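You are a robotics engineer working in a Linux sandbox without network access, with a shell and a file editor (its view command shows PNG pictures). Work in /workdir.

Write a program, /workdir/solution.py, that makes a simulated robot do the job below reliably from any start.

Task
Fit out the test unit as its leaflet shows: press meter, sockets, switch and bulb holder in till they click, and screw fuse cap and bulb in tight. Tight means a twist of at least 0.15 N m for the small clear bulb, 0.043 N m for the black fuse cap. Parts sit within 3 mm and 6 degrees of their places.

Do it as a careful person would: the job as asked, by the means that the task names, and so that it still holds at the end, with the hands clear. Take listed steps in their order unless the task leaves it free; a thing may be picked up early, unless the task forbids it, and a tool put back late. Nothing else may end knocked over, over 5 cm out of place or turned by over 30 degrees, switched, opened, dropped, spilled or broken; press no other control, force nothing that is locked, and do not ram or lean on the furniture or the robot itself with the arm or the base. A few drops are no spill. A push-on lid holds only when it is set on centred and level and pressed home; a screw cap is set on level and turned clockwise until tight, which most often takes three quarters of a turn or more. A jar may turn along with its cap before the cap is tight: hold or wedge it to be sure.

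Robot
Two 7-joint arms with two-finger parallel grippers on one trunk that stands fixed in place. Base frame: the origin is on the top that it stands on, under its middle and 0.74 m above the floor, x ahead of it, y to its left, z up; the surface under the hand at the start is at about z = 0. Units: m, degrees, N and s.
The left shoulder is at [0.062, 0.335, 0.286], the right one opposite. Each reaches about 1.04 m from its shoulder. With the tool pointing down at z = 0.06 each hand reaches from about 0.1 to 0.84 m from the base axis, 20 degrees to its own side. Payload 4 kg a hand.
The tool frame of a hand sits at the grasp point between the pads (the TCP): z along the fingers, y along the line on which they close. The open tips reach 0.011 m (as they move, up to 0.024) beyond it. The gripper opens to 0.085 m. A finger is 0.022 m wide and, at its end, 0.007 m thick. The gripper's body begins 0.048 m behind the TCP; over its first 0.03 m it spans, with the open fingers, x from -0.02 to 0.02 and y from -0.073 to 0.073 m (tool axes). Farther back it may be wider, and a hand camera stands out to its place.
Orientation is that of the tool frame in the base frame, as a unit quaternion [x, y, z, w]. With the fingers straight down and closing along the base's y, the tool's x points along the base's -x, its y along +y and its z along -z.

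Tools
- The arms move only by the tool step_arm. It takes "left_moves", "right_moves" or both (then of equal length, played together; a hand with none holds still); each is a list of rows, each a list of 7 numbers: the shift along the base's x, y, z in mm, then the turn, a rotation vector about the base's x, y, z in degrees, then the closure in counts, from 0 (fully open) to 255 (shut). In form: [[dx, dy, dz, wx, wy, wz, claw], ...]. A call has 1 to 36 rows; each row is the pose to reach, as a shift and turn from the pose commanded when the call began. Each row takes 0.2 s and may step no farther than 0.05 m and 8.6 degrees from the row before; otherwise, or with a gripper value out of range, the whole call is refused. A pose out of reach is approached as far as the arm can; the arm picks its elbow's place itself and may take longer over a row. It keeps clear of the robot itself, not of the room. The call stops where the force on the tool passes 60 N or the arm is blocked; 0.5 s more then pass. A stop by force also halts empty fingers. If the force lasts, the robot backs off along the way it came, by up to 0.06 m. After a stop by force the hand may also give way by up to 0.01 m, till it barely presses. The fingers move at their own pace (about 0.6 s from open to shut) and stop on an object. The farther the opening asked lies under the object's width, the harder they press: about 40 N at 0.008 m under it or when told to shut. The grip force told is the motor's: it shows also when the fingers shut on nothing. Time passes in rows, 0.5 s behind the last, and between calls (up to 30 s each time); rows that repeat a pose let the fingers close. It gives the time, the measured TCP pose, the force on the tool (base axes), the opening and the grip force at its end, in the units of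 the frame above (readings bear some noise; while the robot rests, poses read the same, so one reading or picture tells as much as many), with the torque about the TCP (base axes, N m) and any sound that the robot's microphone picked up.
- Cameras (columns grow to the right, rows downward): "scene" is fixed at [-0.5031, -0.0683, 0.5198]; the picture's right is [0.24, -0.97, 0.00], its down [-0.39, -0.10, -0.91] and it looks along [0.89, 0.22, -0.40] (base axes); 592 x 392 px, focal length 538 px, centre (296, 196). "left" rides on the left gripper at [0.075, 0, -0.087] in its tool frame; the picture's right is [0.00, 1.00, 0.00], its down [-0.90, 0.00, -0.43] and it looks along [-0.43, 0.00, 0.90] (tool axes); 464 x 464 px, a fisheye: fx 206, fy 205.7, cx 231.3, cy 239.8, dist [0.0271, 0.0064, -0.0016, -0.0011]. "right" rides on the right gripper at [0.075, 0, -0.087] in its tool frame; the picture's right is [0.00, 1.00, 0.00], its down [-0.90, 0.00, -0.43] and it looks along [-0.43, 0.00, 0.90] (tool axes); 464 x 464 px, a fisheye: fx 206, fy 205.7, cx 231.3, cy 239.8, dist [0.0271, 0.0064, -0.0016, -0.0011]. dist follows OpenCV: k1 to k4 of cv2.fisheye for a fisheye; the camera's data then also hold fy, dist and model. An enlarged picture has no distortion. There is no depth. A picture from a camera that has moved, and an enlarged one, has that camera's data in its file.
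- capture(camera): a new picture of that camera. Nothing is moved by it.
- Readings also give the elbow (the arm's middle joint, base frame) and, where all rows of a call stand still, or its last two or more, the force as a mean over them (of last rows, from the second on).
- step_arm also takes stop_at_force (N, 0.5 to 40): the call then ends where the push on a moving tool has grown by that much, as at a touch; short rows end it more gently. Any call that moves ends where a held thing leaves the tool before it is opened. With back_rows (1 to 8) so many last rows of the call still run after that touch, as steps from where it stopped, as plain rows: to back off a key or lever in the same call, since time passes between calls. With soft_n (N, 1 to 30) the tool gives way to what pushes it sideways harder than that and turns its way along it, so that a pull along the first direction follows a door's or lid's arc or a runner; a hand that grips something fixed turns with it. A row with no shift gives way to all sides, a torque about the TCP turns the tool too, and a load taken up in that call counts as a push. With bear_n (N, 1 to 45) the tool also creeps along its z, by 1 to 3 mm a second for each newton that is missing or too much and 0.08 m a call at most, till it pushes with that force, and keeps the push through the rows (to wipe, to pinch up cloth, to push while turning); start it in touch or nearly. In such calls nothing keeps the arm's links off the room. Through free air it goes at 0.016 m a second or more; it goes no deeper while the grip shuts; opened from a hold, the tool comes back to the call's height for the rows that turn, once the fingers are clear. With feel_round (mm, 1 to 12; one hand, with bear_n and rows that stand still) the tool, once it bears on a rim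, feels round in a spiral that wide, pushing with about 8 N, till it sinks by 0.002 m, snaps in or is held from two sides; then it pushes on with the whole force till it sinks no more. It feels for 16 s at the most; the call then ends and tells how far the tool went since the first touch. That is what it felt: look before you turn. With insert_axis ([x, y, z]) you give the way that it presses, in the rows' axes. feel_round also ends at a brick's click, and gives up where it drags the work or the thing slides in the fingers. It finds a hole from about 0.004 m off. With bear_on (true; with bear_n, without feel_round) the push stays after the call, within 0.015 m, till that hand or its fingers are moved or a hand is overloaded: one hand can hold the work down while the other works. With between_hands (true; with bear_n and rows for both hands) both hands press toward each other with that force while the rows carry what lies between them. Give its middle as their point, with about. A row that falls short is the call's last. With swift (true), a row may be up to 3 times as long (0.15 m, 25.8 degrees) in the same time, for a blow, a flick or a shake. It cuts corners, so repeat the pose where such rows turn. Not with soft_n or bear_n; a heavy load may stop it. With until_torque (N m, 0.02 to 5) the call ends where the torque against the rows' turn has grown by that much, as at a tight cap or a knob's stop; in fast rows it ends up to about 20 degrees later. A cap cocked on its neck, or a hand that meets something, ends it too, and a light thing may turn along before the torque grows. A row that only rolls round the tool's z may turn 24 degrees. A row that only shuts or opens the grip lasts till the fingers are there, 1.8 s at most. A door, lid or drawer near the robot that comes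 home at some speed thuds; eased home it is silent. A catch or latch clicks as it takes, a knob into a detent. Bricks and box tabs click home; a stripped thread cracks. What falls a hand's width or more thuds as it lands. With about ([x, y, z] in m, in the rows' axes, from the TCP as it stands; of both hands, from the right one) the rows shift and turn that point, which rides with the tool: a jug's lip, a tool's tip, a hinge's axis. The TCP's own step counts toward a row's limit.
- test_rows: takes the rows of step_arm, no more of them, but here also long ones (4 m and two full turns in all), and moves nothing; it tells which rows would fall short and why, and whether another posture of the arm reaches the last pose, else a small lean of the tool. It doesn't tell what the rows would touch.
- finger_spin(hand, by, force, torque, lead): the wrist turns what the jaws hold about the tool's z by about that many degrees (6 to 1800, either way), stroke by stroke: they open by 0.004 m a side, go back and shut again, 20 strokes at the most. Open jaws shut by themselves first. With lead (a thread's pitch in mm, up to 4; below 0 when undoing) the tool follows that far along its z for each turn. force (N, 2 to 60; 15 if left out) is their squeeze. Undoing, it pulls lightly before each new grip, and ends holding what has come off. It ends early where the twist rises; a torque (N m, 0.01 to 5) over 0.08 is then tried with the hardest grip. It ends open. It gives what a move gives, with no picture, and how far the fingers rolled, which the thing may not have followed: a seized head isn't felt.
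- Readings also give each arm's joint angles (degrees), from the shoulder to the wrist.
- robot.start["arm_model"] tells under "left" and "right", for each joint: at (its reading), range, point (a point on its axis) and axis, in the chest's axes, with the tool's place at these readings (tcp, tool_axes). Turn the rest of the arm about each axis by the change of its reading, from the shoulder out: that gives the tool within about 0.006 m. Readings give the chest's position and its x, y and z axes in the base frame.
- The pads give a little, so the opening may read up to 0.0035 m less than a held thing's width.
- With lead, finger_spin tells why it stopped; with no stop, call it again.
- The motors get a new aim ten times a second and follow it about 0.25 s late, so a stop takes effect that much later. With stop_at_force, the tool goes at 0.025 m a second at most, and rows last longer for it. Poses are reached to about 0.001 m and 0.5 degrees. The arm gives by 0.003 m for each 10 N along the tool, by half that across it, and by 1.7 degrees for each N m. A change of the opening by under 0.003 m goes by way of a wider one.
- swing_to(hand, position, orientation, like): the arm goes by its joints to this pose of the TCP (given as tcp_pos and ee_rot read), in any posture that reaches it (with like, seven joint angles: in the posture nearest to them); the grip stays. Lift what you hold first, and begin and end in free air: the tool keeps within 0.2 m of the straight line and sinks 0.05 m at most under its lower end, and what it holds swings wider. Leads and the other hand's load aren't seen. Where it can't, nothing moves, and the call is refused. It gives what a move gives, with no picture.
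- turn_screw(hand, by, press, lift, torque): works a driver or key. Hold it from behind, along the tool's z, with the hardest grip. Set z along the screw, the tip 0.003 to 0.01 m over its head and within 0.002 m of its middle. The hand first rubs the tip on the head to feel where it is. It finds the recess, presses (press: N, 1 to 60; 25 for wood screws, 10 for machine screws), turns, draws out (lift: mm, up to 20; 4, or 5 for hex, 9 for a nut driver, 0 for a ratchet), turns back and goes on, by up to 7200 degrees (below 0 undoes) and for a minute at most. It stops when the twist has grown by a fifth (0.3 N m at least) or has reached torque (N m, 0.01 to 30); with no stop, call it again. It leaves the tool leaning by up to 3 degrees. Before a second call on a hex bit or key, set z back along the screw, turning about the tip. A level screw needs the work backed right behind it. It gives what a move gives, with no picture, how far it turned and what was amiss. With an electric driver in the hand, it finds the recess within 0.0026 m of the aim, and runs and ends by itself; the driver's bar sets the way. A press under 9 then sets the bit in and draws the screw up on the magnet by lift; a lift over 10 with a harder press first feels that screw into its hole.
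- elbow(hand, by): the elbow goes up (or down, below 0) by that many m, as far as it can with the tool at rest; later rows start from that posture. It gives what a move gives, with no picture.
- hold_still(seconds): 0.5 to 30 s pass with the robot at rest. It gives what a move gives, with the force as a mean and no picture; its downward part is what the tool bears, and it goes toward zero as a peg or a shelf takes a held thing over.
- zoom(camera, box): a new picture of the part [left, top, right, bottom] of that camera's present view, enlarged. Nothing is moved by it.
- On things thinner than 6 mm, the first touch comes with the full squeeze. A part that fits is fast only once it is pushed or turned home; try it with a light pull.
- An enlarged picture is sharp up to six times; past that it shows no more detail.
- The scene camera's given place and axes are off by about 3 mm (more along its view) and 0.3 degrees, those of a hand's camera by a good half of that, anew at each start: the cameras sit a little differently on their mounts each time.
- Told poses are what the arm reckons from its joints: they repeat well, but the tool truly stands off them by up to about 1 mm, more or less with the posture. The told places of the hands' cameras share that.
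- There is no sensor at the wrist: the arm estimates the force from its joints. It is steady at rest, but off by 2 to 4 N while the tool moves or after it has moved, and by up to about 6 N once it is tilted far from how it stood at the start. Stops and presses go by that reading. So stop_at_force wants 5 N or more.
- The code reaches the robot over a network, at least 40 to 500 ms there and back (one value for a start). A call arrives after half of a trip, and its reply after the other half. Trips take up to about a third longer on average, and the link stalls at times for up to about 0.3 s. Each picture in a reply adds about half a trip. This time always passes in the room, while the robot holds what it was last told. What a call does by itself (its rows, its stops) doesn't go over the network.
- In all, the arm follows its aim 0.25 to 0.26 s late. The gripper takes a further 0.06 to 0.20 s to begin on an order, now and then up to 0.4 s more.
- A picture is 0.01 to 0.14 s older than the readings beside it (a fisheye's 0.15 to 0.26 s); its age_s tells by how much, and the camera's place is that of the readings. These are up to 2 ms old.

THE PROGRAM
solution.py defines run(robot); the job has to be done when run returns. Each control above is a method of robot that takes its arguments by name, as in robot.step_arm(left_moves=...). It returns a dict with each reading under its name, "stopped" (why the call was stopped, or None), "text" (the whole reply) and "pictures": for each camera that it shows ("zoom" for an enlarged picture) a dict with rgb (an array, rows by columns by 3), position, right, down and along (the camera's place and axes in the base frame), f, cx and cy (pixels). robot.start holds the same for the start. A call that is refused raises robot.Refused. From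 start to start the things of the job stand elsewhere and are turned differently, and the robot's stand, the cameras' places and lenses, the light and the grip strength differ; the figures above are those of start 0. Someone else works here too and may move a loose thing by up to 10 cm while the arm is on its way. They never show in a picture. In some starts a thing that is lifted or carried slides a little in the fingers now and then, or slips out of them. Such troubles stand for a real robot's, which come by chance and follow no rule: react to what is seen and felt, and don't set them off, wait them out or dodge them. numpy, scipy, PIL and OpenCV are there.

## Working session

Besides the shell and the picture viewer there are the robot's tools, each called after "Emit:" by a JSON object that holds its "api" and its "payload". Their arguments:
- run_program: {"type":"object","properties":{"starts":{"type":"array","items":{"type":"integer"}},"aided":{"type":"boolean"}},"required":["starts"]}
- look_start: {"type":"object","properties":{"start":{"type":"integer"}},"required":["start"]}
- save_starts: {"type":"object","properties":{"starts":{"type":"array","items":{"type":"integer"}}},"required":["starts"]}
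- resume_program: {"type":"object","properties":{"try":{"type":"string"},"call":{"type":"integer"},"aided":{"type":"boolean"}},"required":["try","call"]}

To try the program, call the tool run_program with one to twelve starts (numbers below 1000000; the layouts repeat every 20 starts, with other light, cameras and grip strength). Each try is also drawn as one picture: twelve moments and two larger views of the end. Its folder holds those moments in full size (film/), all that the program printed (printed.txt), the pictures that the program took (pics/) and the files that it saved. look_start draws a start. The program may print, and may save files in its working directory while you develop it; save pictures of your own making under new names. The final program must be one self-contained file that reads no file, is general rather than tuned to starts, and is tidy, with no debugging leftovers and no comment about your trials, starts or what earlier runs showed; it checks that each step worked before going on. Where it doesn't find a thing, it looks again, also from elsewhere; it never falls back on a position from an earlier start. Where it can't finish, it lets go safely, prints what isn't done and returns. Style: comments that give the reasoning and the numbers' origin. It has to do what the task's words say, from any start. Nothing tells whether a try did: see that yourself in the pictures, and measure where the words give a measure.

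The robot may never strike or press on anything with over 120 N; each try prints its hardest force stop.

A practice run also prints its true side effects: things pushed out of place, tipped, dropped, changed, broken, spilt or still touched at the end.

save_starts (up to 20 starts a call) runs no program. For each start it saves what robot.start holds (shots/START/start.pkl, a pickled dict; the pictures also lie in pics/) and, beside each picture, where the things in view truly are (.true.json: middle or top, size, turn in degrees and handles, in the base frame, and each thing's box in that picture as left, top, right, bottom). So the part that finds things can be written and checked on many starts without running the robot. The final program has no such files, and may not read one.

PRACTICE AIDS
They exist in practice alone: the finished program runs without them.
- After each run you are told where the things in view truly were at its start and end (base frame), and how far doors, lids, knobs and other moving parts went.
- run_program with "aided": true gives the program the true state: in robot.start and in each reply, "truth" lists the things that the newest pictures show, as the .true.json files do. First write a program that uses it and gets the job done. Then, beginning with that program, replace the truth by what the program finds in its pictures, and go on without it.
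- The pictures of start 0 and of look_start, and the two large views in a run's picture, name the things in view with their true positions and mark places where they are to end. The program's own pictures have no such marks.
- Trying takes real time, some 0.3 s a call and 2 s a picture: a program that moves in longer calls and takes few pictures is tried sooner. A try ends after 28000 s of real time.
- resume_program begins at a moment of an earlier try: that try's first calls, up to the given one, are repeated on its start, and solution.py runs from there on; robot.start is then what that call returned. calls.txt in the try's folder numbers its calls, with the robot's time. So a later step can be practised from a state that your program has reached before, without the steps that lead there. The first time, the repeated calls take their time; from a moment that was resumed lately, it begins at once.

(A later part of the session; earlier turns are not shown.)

View /workdir/view/all_scene_0.png

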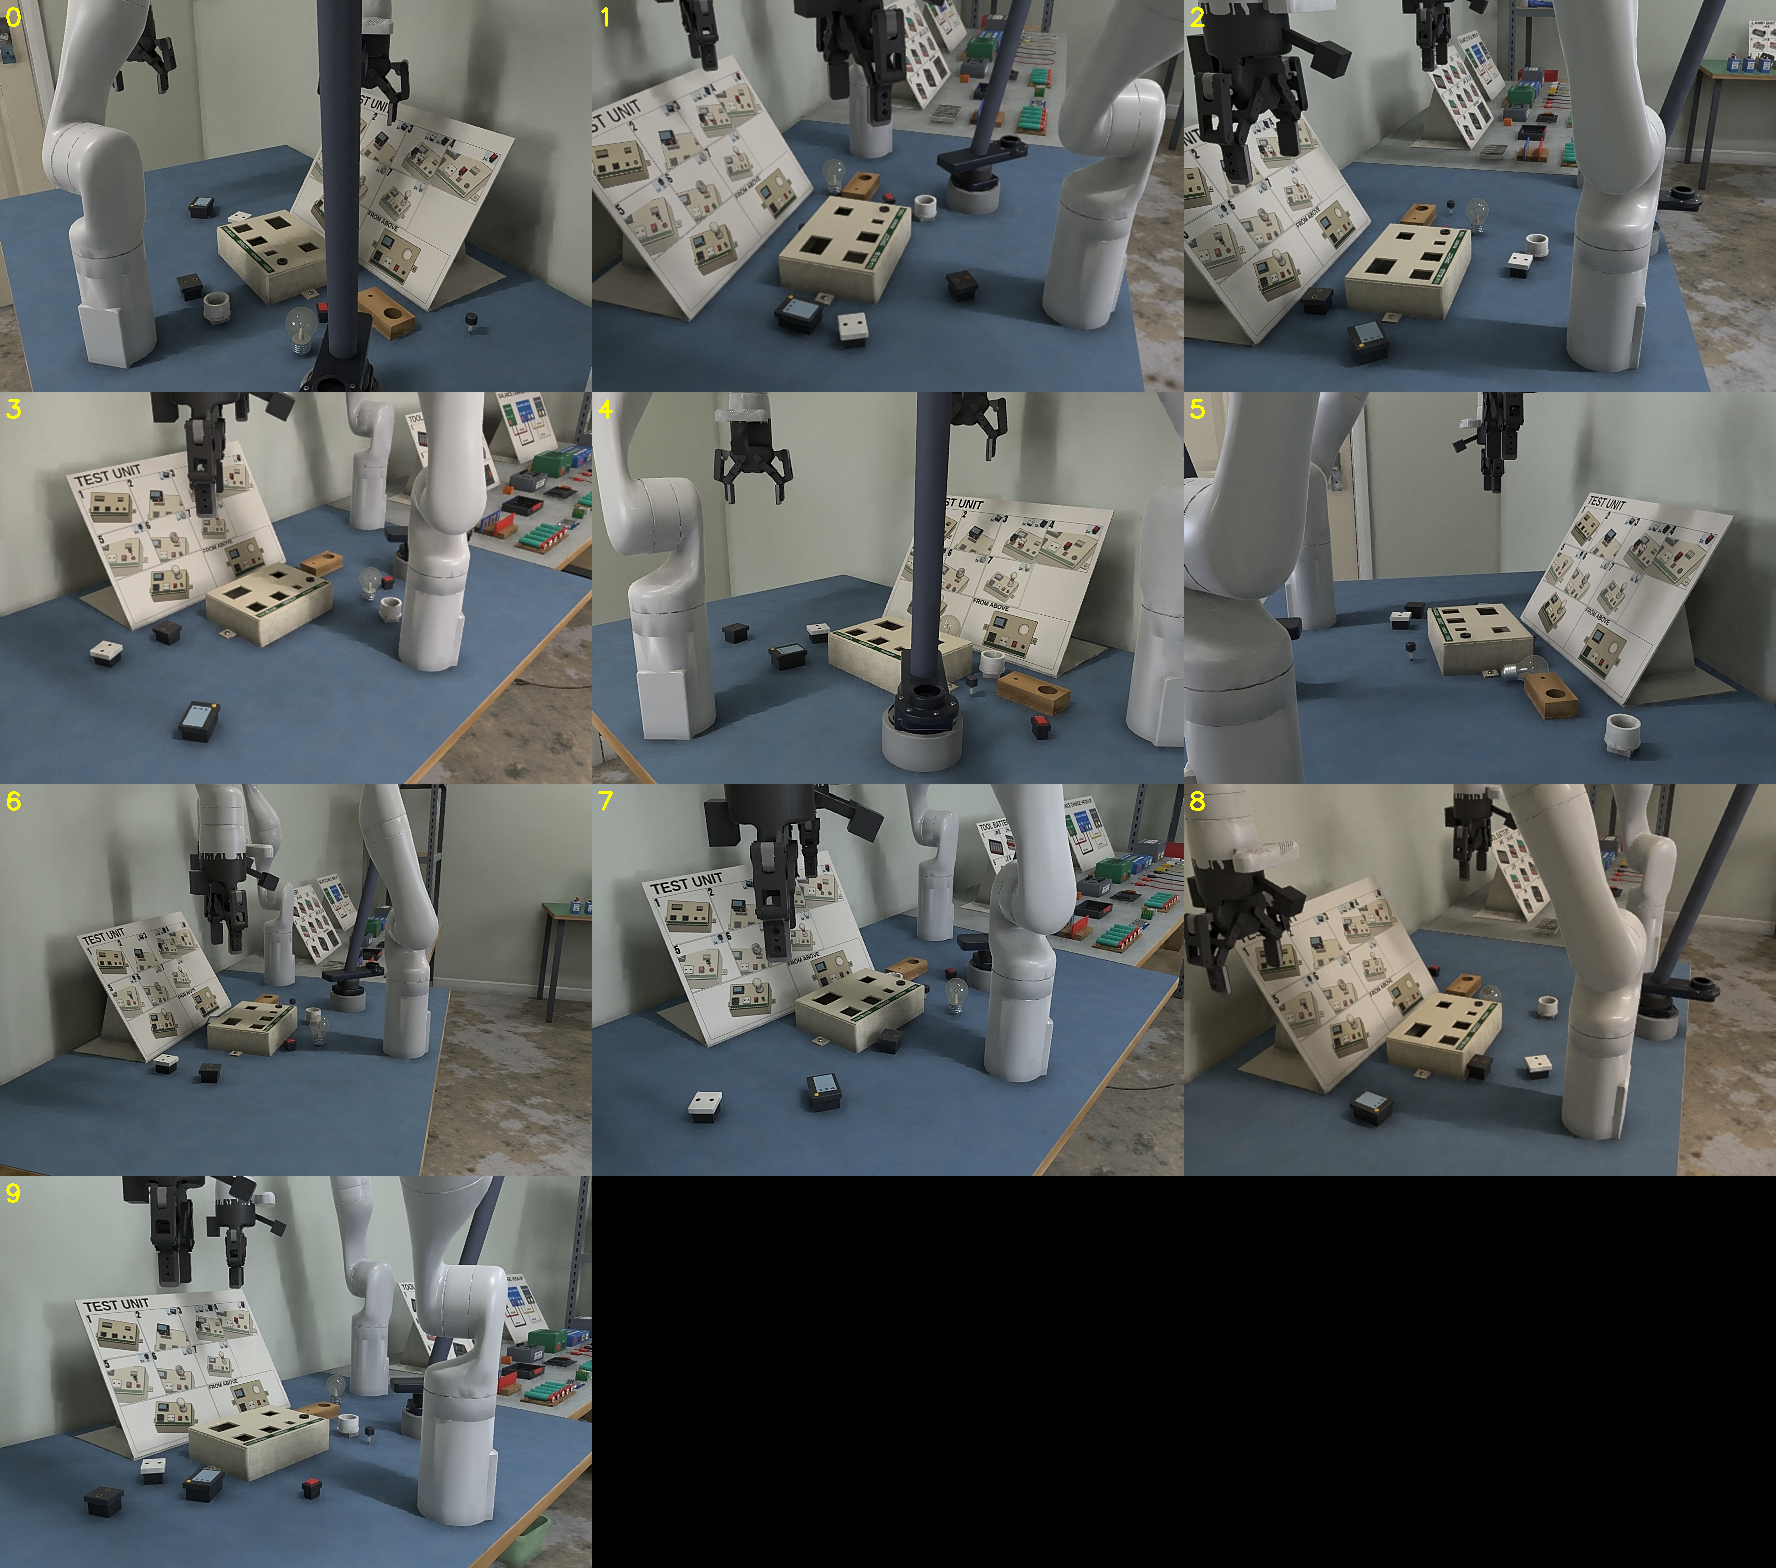

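View /workdir/view/all_scene_10.png

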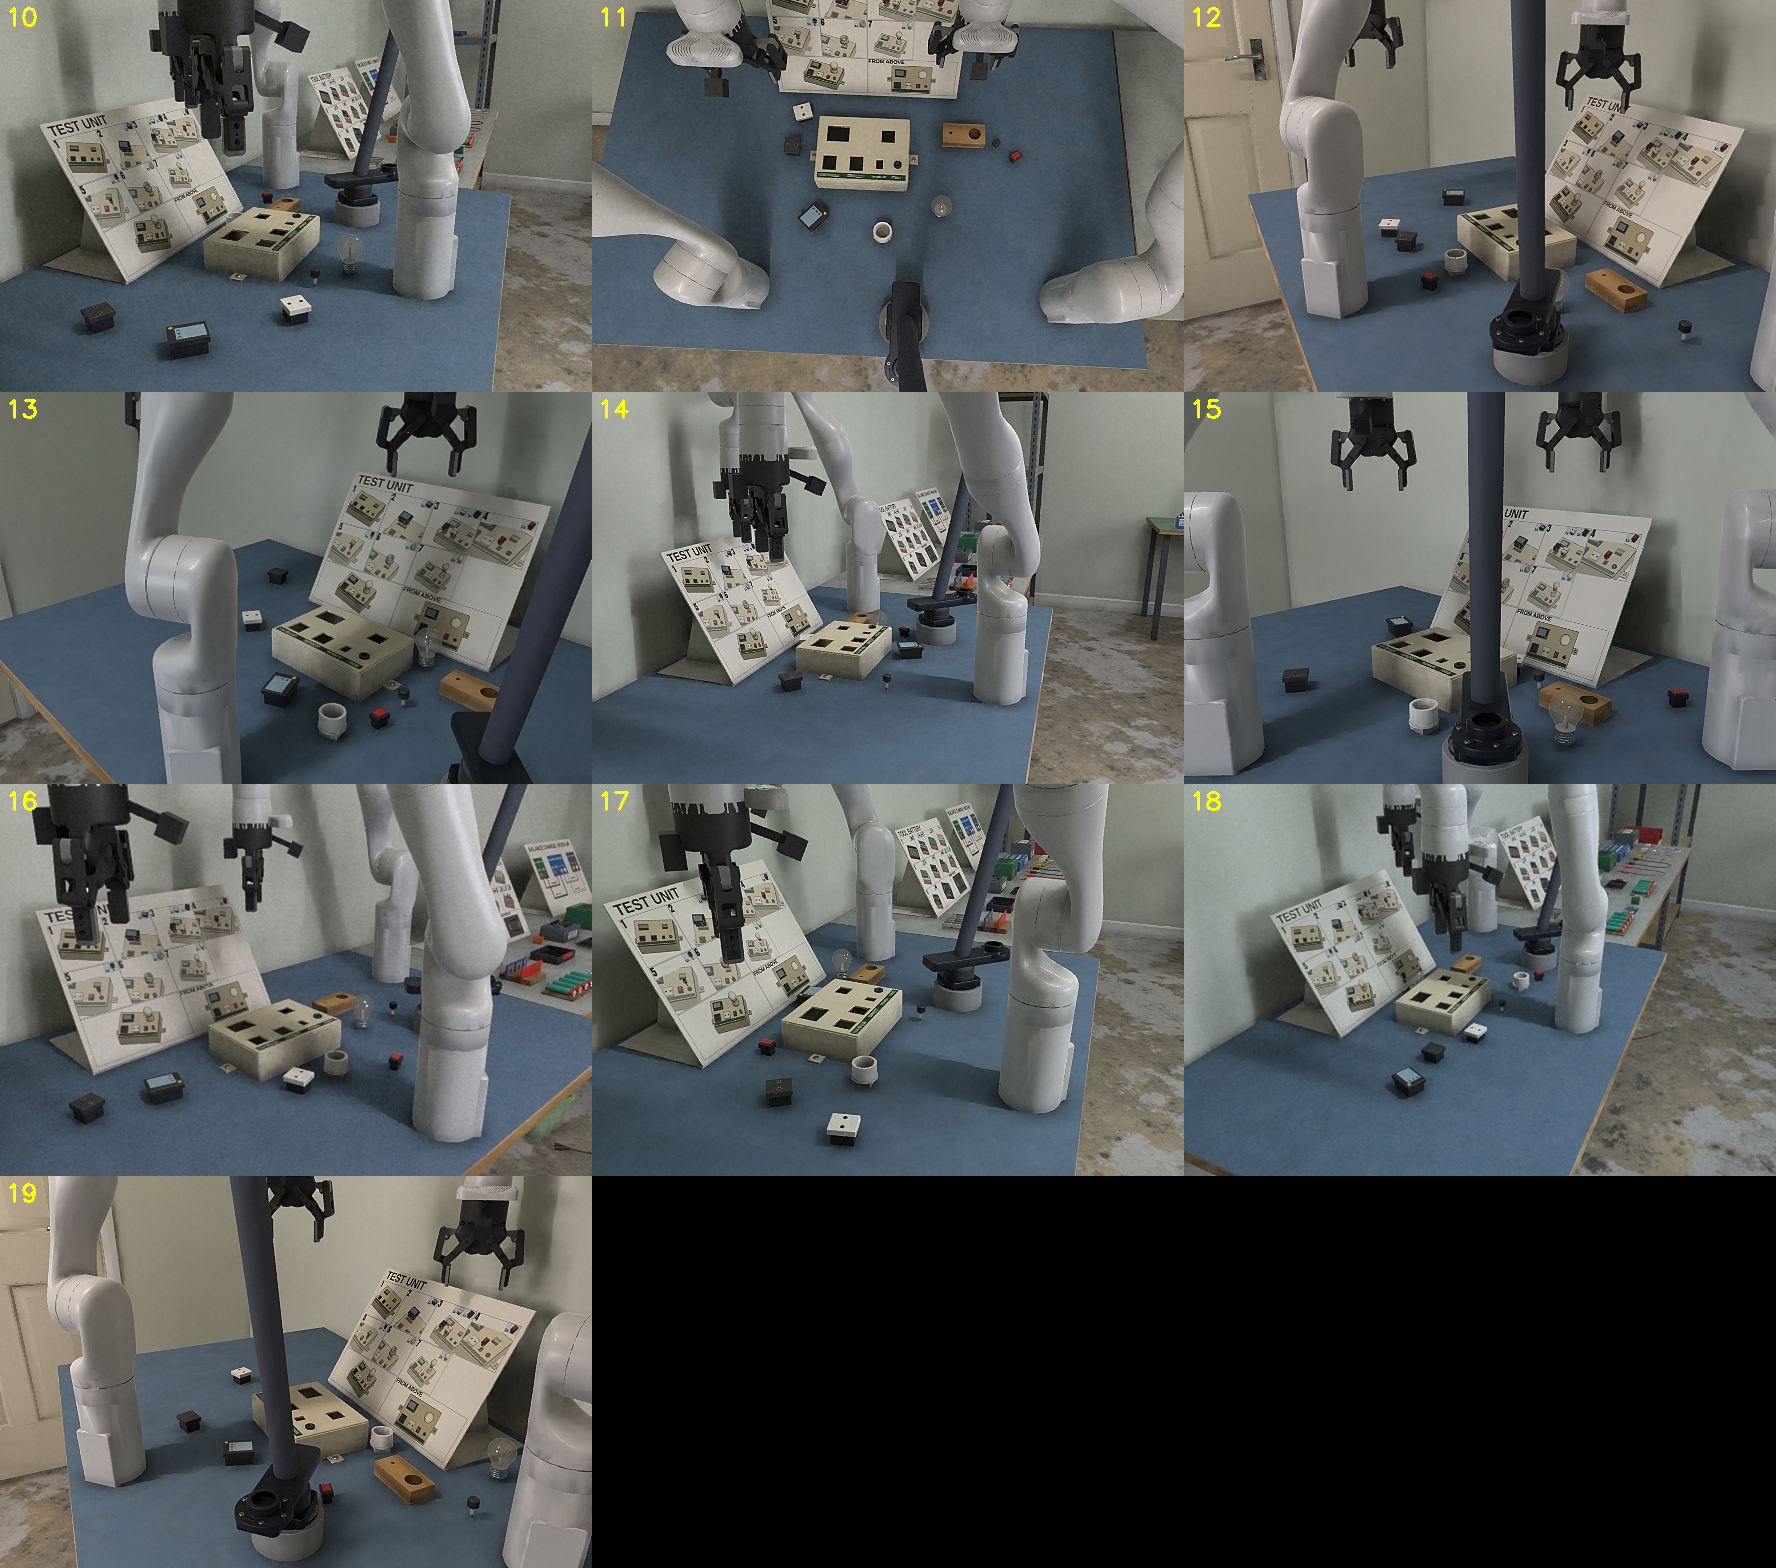

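View /workdir/view/all_right_0.png

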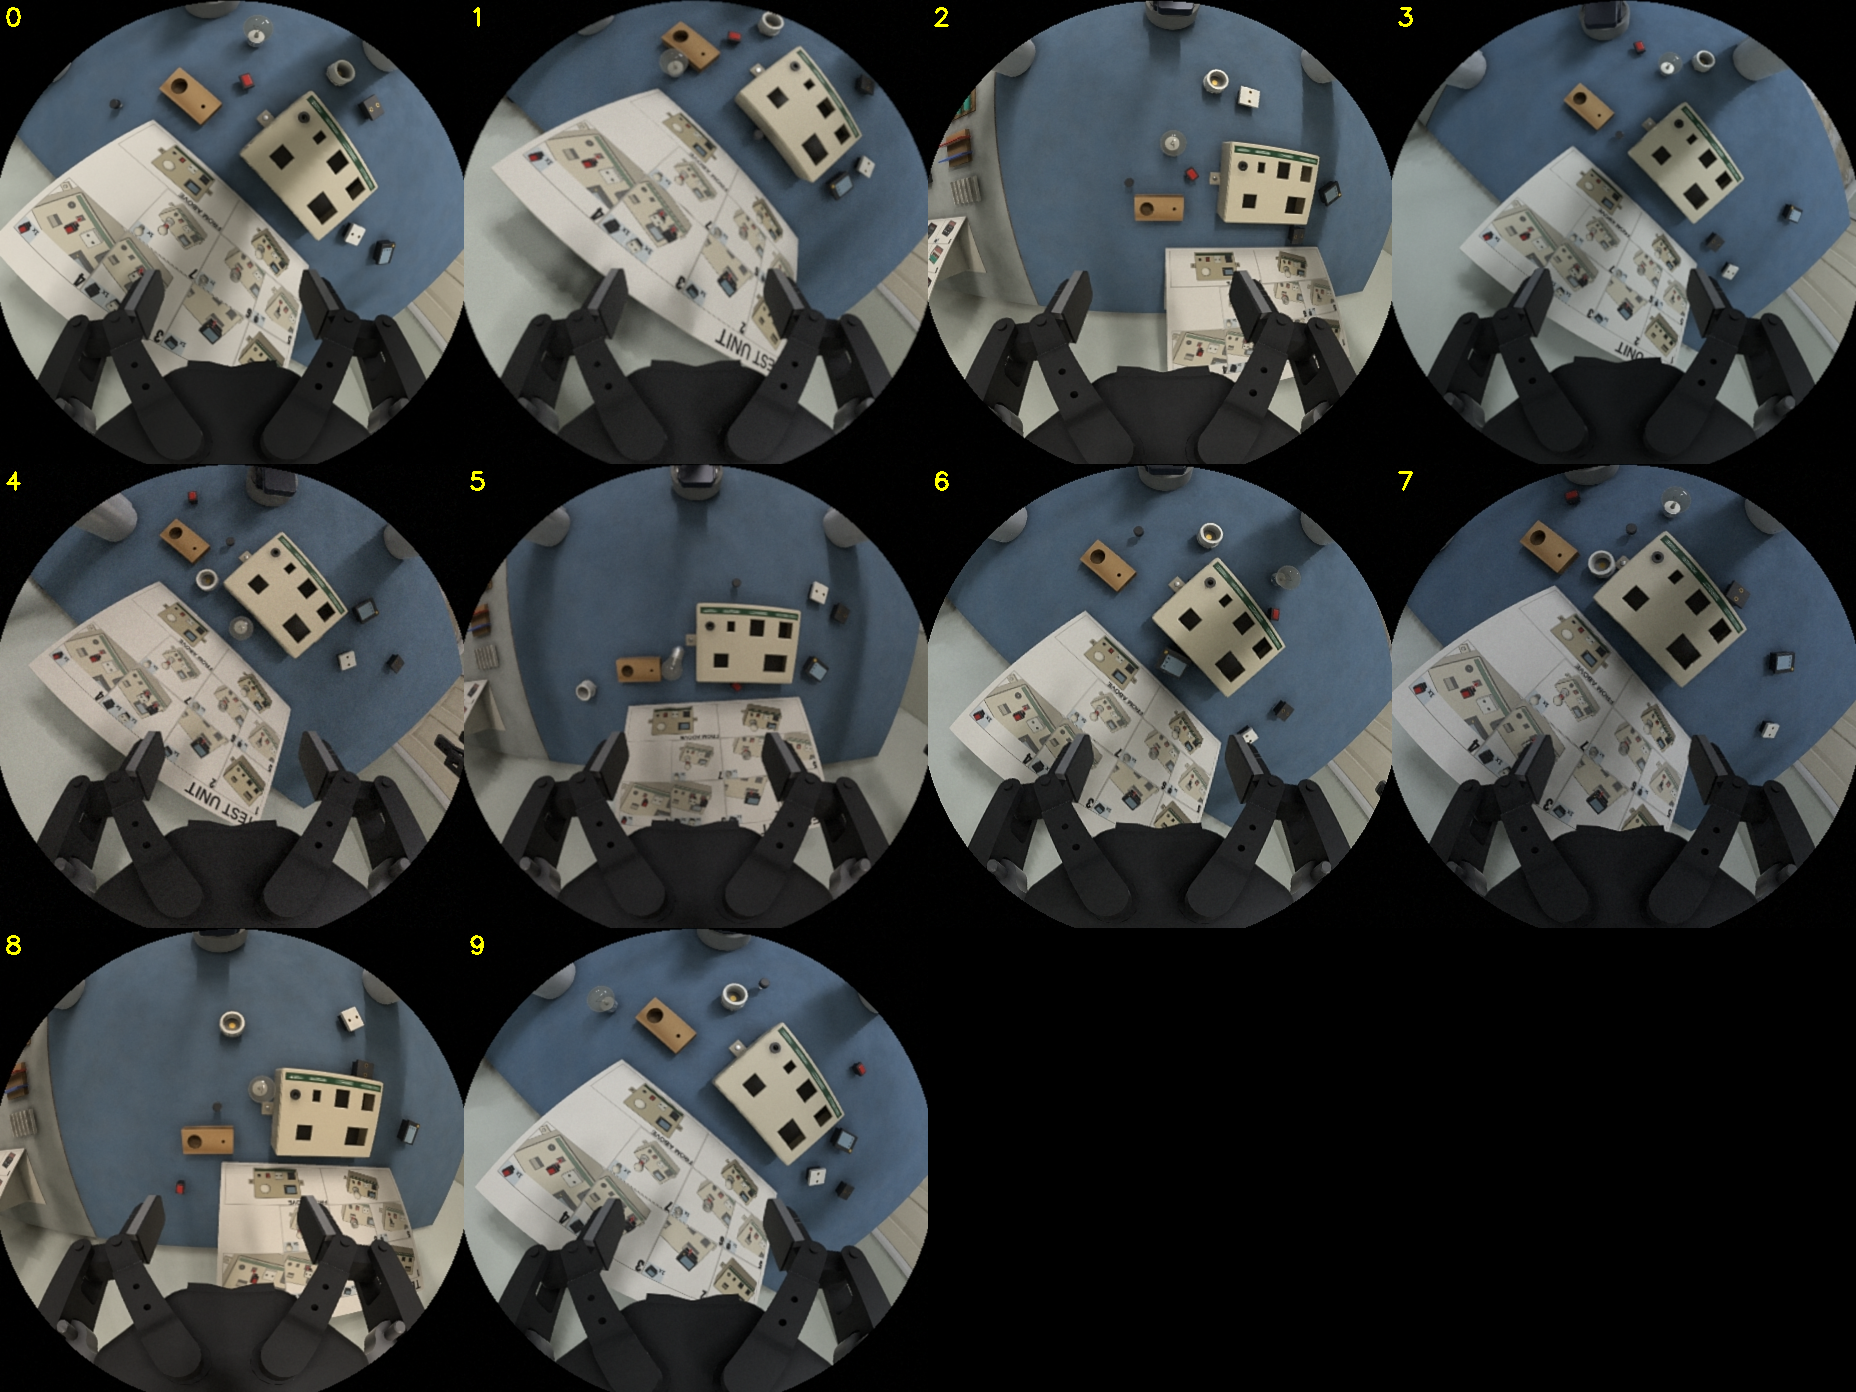

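Emit:
{"api": "look_start", "payload": {"start": 14}}

```text
time_s: 0.0
left_tcp_pos: [0.4771, 0.2597, 0.3095]
left_ee_rot: [0.001, 1.0, 0.001, 0.001]
left_wrist_force: [0.0, 0.0, 0.0]
left_moment: [0.0, 0.0, 0.0]
left_gripper_width: 0.0853
left_gripper_force: 0.0
left_joint angles: [-36.0, 42.4, -88.7, 85.5, 42.5, 92.5, 130.1]
left_elbow: [0.2789, 0.5028, 0.601]
right_tcp_pos: [0.4438, -0.12, 0.2778]
right_ee_rot: [0.0, 1.0, 0.0, 0.0]
right_wrist_force: [0.0, 0.0, 0.0]
right_moment: [0.0, 0.0, 0.0]
right_gripper_width: 0.0853
right_gripper_force: 0.0
right_joint angles: [4.3, 23.0, -35.3, 87.6, 13.7, 73.7, 138.7]
right_elbow: [0.2209, -0.3241, 0.674]
chest position: [0.0001, -0.0001, 0.2859]
chest axes: [[1.0, 0.0, 0.0], [0.0, 1.0, 0.0], [0.0, 0.0, 1.0]]
pictures: runs/002_start14/pics/000_scene.png, runs/002_start14/pics/000_right.png, runs/002_start14/pics/000_left.png
```

View /workdir/runs/002_start14/pics/000_right.png

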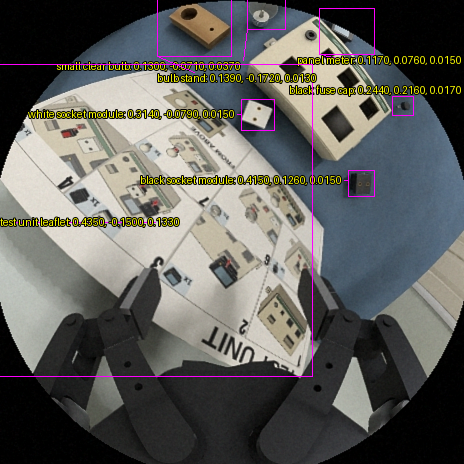

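```bash
cd /workdir; cat > solution.py <<'E'
import numpy as np, pickle
def run(robot):
    print(robot.start.keys())
    print(robot.start.get('truth'))
    r=robot.zoom(camera='scene',box=[65,110,315,300])
    print(r['text']); print(r.keys()); print({k:(v if k!='rgb' else v.shape) for k,v in r['pictures']['zoom'].items()})
    for b in ([75,115,175,185],[160,105,270,175],[95,160,200,230],[185,150,285,220],[125,205,225,275],[200,185,300,255],[185,215,335,315],[75,270,235,350]):
        r=robot.zoom(camera='scene',box=b)
        print({k:(v if k!='rgb' else v.shape) for k,v in r['pictures']['zoom'].items()})
    r=robot.zoom(camera='right',box=[250,80,390,240])
    print({k:(v if k!='rgb' else v.shape) for k,v in r['pictures']['zoom'].items()})
    r=robot.step_arm(right_moves=[[0,0,10,0,0,0,0]])
    print(r['text']); print(r.keys(), r['pictures'].keys())
    r=robot.test_rows(right_moves=[[0,0,10,0,0,0,0],[-300,300,-200,0,0,90,0],[600,300,-200,0,0,90,0]])
    print(r)
    print([a for a in dir(robot)])
E
```

```text
(no output)
```

Emit:
{"api": "run_program", "payload": {"starts": [9], "aided": true}}

```text
start 9: the program ran to its end; ended at 7 s after 12 calls; force stops 0; side effects: none; picture: runs/003_start9/film.png
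truly, at the start (base frame, m): panel meter middle [0.405, 0.268, 0.015], turned 73.0 degrees; black socket module middle [0.534, 0.318, 0.015], turned -111.0 degrees; white socket module middle [0.49, 0.213, 0.015], turned -173.0 degrees; red switch module middle [0.249, 0.281, 0.013], turned 136.0 degrees; black fuse cap middle [0.126, 0.062, 0.017], turned -94.0 degrees; white bulb holder middle [0.159, 0.011, 0.019], turned -137.0 degrees; small clear bulb middle [0.158, -0.202, 0.037], turned 120.0 degrees; test unit leaflet middle [0.474, -0.09, 0.133], turned -131.0 degrees; bulb stand middle [0.21, -0.101, 0.013], turned -135.0 degrees
truly, at the end (base frame, m): panel meter middle [0.405, 0.268, 0.015], turned 73.0 degrees; black socket module middle [0.534, 0.318, 0.015], turned -111.0 degrees; white socket module middle [0.49, 0.213, 0.015], turned -173.0 degrees; red switch module middle [0.249, 0.281, 0.013], turned 136.0 degrees; black fuse cap middle [0.126, 0.062, 0.017], turned -94.0 degrees; white bulb holder middle [0.159, 0.011, 0.019], turned -137.0 degrees; small clear bulb middle [0.158, -0.202, 0.037], turned 120.0 degrees; test unit leaflet middle [0.474, -0.09, 0.133], turned -131.0 degrees; bulb stand middle [0.21, -0.101, 0.013], turned -135.0 degrees
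', 'left_gripper_force', 'left_joint angles', 'left_elbow', 'right_tcp_pos', 'right_ee_rot', 'right_wrist_force', 'right_moment', 'right_gripper_width', 'right_gripper_force', 'right_joint angles', 'right_elbow', "right joints allow a turn about the tool's z of", 'chest position', 'chest axes', 'truth', 'pictures']) dict_keys([])
{'stopped': None, 'text': 'right hand would fall short: row 2, 3 (row 2: the arm would meet the other arm; short by 0.035 m and 7.0 degrees; no clear posture reaches the last pose from here)', 'right hand would fall short': 'row 2, 3 (row 2: the arm would meet the other arm; short by 0.035 m and 7.0 degrees; no clear posture reaches the last pose from here)', 'truth': [{'name': 'panel meter', 'centre': [0.405, 0.268, 0.015], 'size': [0.055, 0.043, 0.029], 'yaw': 73.0, 'tilt': 0, 'foot_top_z': [0.0, 0.029]}, {'name': 'black socket module', 'centre': [0.534, 0.318, 0.015], 'size': [0.035, 0.039, 0.029], 'yaw': -111.0, 'tilt': 0, 'foot_top_z': [0.0, 0.029]}, {'name': 'white socket module', 'centre': [0.49, 0.213, 0.015], 'size': [0.035, 0.039, 0.029], 'yaw': -173.0, 'tilt': 0, 'foot_top_z': [0.0, 0.029]}, {'name': 'red switch module', 'centre': [0.249, 0.281, 0.013], 'size': [0.019, 0.025, 0.026], 'yaw': 136.0, 'tilt': 0, 'foot_top_z': [0.0, 0.026]}, {'name': 'black fuse cap', 'centre': [0.126, 0.062, 0.017], 'size': [0.016, 0.016, 0.033], 'yaw': -94.0, 'tilt': 0, 'foot_top_z': [0.0, 0.033]}, {'name': 'white bulb holder', 'centre': [0.159, 0.011, 0.019], 'size': [0.042, 0.042, 0.038], 'yaw': -137.0, 'tilt': 0, 'foot_top_z': [0.0, 0.038]}, {'name': 'small clear bulb', 'centre': [0.158, -0.202, 0.037], 'size': [0.045, 0.045, 0.074], 'yaw': 120.0, 'tilt': 0, 'foot_top_z': [0.0, 0.074]}, {'name': 'test unit leaflet', 'centre': [0.474, -0.09, 0.133], 'size':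 [0.42, 0.193, 0.265], 'yaw': -131.0, 'tilt': 0, 'foot_top_z': [0.0, 0.265]}, {'name': 'bulb stand', 'centre': [0.21, -0.101, 0.013], 'size': [0.096, 0.048, 0.026], 'yaw': -135.0, 'tilt': 0, 'foot_top_z': [0.0, 0.026]}], 'pictures': {}}
['Refused', '__class__', '__delattr__', '__dict__', '__dir__', '__doc__', '__eq__', '__firstlineno__', '__format__', '__ge__', '__getattr__', '__getattribute__', '__getstate__', '__gt__', '__hash__', '__init__', '__init_subclass__', '__le__', '__lt__', '__module__', '__ne__', '__new__', '__reduce__', '__reduce_ex__', '__repr__', '__setattr__', '__sizeof__', '__static_attributes__', '__str__', '__subclasshook__', '__weakref__', '_answer', '_n', 'start']
```

```bash
cd /workdir/runs/003_start9; ls -R . | head -60; cut -c1-600 printed.txt | head -80; cat calls.txt
```

```text
.:
calls.txt
film
film.png
pics
printed.txt
solution.py

./film:
00_0s.png
01_0s.png
02_0s.png
03_6s.png
04_6s.png
05_6s.png
06_6s.png
07_6s.png
08_6s.png
09_7s.png
10_7s.png
11_7s.png

./pics:
000_left.json
000_left.png
000_right.json
000_right.png
000_scene.json
000_scene.png
001_zoom.json
001_zoom.png
002_zoom.json
002_zoom.png
003_zoom.json
003_zoom.png
004_zoom.json
004_zoom.png
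005_zoom.json
005_zoom.png
006_zoom.json
006_zoom.png
007_zoom.json
007_zoom.png
008_zoom.json
008_zoom.png
009_zoom.json
009_zoom.png
010_zoom.json
010_zoom.png
dict_keys(['stopped', 'text', 'time_s', 'left_tcp_pos', 'left_ee_rot', 'left_wrist_force', 'left_moment', 'left_gripper_width', 'left_gripper_force', 'left_joint angles', 'left_elbow', 'right_tcp_pos', 'right_ee_rot', 'right_wrist_force', 'right_moment', 'right_gripper_width', 'right_gripper_force', 'right_joint angles', 'right_elbow', 'chest position', 'chest axes', 'truth', 'pictures', 'arm_model'])
[{'name': 'panel meter', 'centre': [0.405, 0.268, 0.015], 'size': [0.055, 0.043, 0.029], 'yaw': 73.0, 'tilt': 0, 'foot_top_z': [0.0, 0.029]}, {'name': 'black socket module', 'centre': [0.534, 0.318, 0.015], 'size': [0.035, 0.039, 0.029], 'yaw': -111.0, 'tilt': 0, 'foot_top_z': [0.0, 0.029]}, {'name': 'white socket module', 'centre': [0.49, 0.213, 0.015], 'size': [0.035, 0.039, 0.029], 'yaw': -173.0, 'tilt': 0, 'foot_top_z': [0.0, 0.029]}, {'name': 'red switch module', 'centre': [0.249, 0.281, 0.013], 'size': [0.019, 0.025, 0.026], 'yaw': 136.0, 'tilt': 0, 'foot_top_z': [0.0, 0.026]}, {'name': 
2.06 times; it has an f, cx and cy of its own
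dict_keys(['stopped', 'text', '2.06 times; it has an f, cx and cy of its own', 'truth', 'pictures'])
{'position': array([0.3034, 1.0018, 0.3444]), 'right': array([-0.9988,  0.0487,  0.    ]), 'down': array([ 0.0104,  0.2126, -0.9771]), 'along': array([-0.0476, -0.9759, -0.2128]), 'f': 1111.0, 'cx': 514.7, 'cy': 177.4, 'age_s': 0.036, 'rgb': (392, 592, 3)}
{'position': array([0.3034, 1.0018, 0.3444]), 'right': array([-0.9988,  0.0487,  0.    ]), 'down': array([ 0.0104,  0.2126, -0.9771]), 'along': array([-0.0476, -0.9759, -0.2128]), 'f': 3015.6, 'cx': 1253.6, 'cy': 453.6, 'age_s': 0.059, 'rgb': (392, 592, 3)}
{'position': array([0.3034, 1.0018, 0.3444]), 'right': array([-0.9988,  0.0487,  0.    ]), 'down': array([ 0.0104,  0.2126, -0.9771]), 'along': array([-0.0476, -0.9759, -0.2128]), 'f': 2898.1, 'cx': 731.9, 'cy': 497.4, 'age_s': 0.065, 'rgb': (392, 592, 3)}
{'position': array([0.3034, 1.0018, 0.3444]), 'right': array([-0.9988,  0.0487,  0.    ]), 'down': array([ 0.0104,  0.2126, -0.9771]), 'along': array([-0.0476, -0.9759, -0.2128]), 'f': 3015.6, 'cx': 1127.6, 'cy': 201.6, 'age_s': 0.07, 'rgb': (392, 592, 3)}
{'position': array([0.3034, 1.0018, 0.3444]), 'right': array([-0.9988,  0.0487,  0.    ]), 'down': array([ 0.0104,  0.2126, -0.9771]), 'along': array([-0.0476, -0.9759, -0.2128]), 'f': 3015.6, 'cx': 637.6, 'cy': 257.6, 'age_s': 0.036, 'rgb': (392, 592, 3)}
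{'position': array([0.3034, 1.0018, 0.3444]), 'right': array([-0.9988,  0.0487,  0.    ]), 'down': array([ 0.0104,  0.2126, -0.9771]), 'along': array([-0.0476, -0.9759, -0.2128]), 'f': 3015.6, 'cx': 973.6, 'cy': -50.4, 'age_s': 0.089, 'rgb': (392, 592, 3)}
{'position': array([0.3034, 1.0018, 0.3444]), 'right': array([-0.9988,  0.0487,  0.    ]), 'down': array([ 0.0104,  0.2126, -0.9771]), 'along': array([-0.0476, -0.9759, -0.2128]), 'f': 3015.6, 'cx': 553.6, 'cy': 61.6, 'age_s': 0.065, 'rgb': (392, 592, 3)}
{'position': array([0.3034, 1.0018, 0.3444]), 'right': array([-0.9988,  0.0487,  0.    ]), 'down': array([ 0.0104,  0.2126, -0.9771]), 'along': array([-0.0476, -0.9759, -0.2128]), 'f': 2110.9, 'cx': 437.1, 'cy': -74.5, 'age_s': 0.06, 'rgb': (392, 592, 3)}
{'position': array([0.3034, 1.0018, 0.3444]), 'right': array([-0.9988,  0.0487,  0.    ]), 'down': array([ 0.0104,  0.2126, -0.9771]), 'along': array([-0.0476, -0.9759, -0.2128]), 'f': 1992.5, 'cx': 817.7, 'cy': -225.8, 'age_s': 0.083, 'rgb': (392, 592, 3)}
{'position': array([ 0.2973, -0.0517,  0.3813]), 'right': array([-0.002 ,  1.    , -0.0017]), 'down': array([0.9028, 0.0025, 0.4301]), 'along': array([ 4.301e-01, -7.000e-04, -9.028e-01]), 'f': 367.9, 'cx': -14.7, 'cy': 463.4, 'age_s': 0.204, 'rgb': (464, 464, 3)}
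time_s: 6.2
left_tcp_pos: [0.4187, 0.347, 0.3188]
left_ee_rot: [0.0, 1.0, 0.0, 0.0]
left_wrist_force: [-0.1, 1.0, -0.5]
left_moment: [-0.13, -0.04, 0.03]
left_gripper_width: 0.0853
left_gripper_force: 0.1
left_joint angles: [117.6, -41.4, 75.5, 98.0, 39.9, 93.4, 136.2]
left_elbow: [0.196, 0.568, 0.6062]
right_tcp_pos: [0.3725, -0.0533, 0.3047]
right_ee_rot: [0.0, 1.0, 0.0, 0.0]
right_wrist_force: [-0.1, -0.4, -1.0]
right_moment: [0.06, -0.02, 0.02]
right_gripper_width: 0.0853
right_gripper_force: 0.0
right_joint angles: [34.3, 15.9, -9.5, 88.4, 2.7, 75.8, 136.0]
right_elbow: [0.1579, -0.27, 0.6909]
right joints allow a turn about the tool's z of: [360.0, -40.0]
chest position: [-0.0001, -0.0, 0.2858]
chest axes: [[1.0, 0.0, 0.0], [0.0, 1.0, 0.0], [0.0, 0.0, 1.0]]
dict_keys(['stopped', 'text', 'time_s', 'left_tcp_pos', 'left_ee_rot', 'left_wrist_force', 'left_moment', 'left_gripper_width', 'left_gripper_force', 'left_joint angles', 'left_elbow', 'right_tcp_pos', 'right_ee_rot', 'right_wrist_force', 'right_moment', 'right_gripper_width', 'right_gripper_force', 'right_joint angles', 'right_elbow', "right joints allow a turn about the tool's z of", 'chest position', 'chest axes', 'truth', 'pictures']) dict_keys([])
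{'stopped': None, 'text': 'right hand would fall short: row 2, 3 (row 2: the arm would meet the other arm; short by 0.035 m and 7.0 degrees; no clear posture reaches the last pose from here)', 'right hand would fall short': 'row 2, 3 (row 2: the arm would meet the other arm; short by 0.035 m and 7.0 degrees; no clear posture reaches the last pose from here)', 'truth': [{'name': 'panel meter', 'centre': [0.405, 0.268, 0.015], 'size': [0.055, 0.043, 0.029], 'yaw': 73.0, 'tilt': 0, 'foot_top_z': [0.0, 0.029]}, {'name': 'black socket module', 'centre': [0.534, 0.318, 0.015], 'size': [0.035, 0.039,
['Refused', '__class__', '__delattr__', '__dict__', '__dir__', '__doc__', '__eq__', '__firstlineno__', '__format__', '__ge__', '__getattr__', '__getattribute__', '__getstate__', '__gt__', '__hash__', '__init__', '__init_subclass__', '__le__', '__lt__', '__module__', '__ne__', '__new__', '__reduce__', '__reduce_ex__', '__repr__', '__setattr__', '__sizeof__', '__static_attributes__', '__str__', '__subclasshook__', '__weakref__', '_answer', '_n', 'start']
1 0.2 s zoom
2 0.7 s zoom
3 1.2 s zoom
4 1.8 s zoom
5 2.3 s zoom
6 2.8 s zoom
7 3.3 s zoom
8 3.8 s zoom
9 4.3 s zoom
10 4.9 s zoom
11 6.2 s step_arm
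12 6.5 s test_rows
```

```bash
cd /workdir; cat > dev/mont.py <<'E'
import sys,cv2,numpy as np,os
# mont.py out ncols scale files...
out,n,sc=sys.argv[1],int(sys.argv[2]),float(sys.argv[3])
ims=[]
for f in sys.argv[4:]:
    im=cv2.imread(f)
    if sc!=1: im=cv2.resize(im,None,fx=sc,fy=sc,interpolation=cv2.INTER_AREA if sc<1 else cv2.INTER_CUBIC)
    cv2.putText(im,os.path.basename(f)[:-4],(3,12),0,0.4,(0,255,255),1); ims.append(im)
H=max(i.shape[0] for i in ims);W=max(i.shape[1] for i in ims)
ims=[np.pad(i,((0,H-i.shape[0]),(0,W-i.shape[1]),(0,0))) for i in ims]
while len(ims)%n: ims.append(ims[0]*0)
cv2.imwrite(out,np.vstack([np.hstack(ims[i:i+n]) for i in range(0,len(ims),n)]))
E
python3 dev/mont.py view/a.png 3 1 runs/003_start9/pics/00[1-9]_zoom.png
```

```text
(no output)
```

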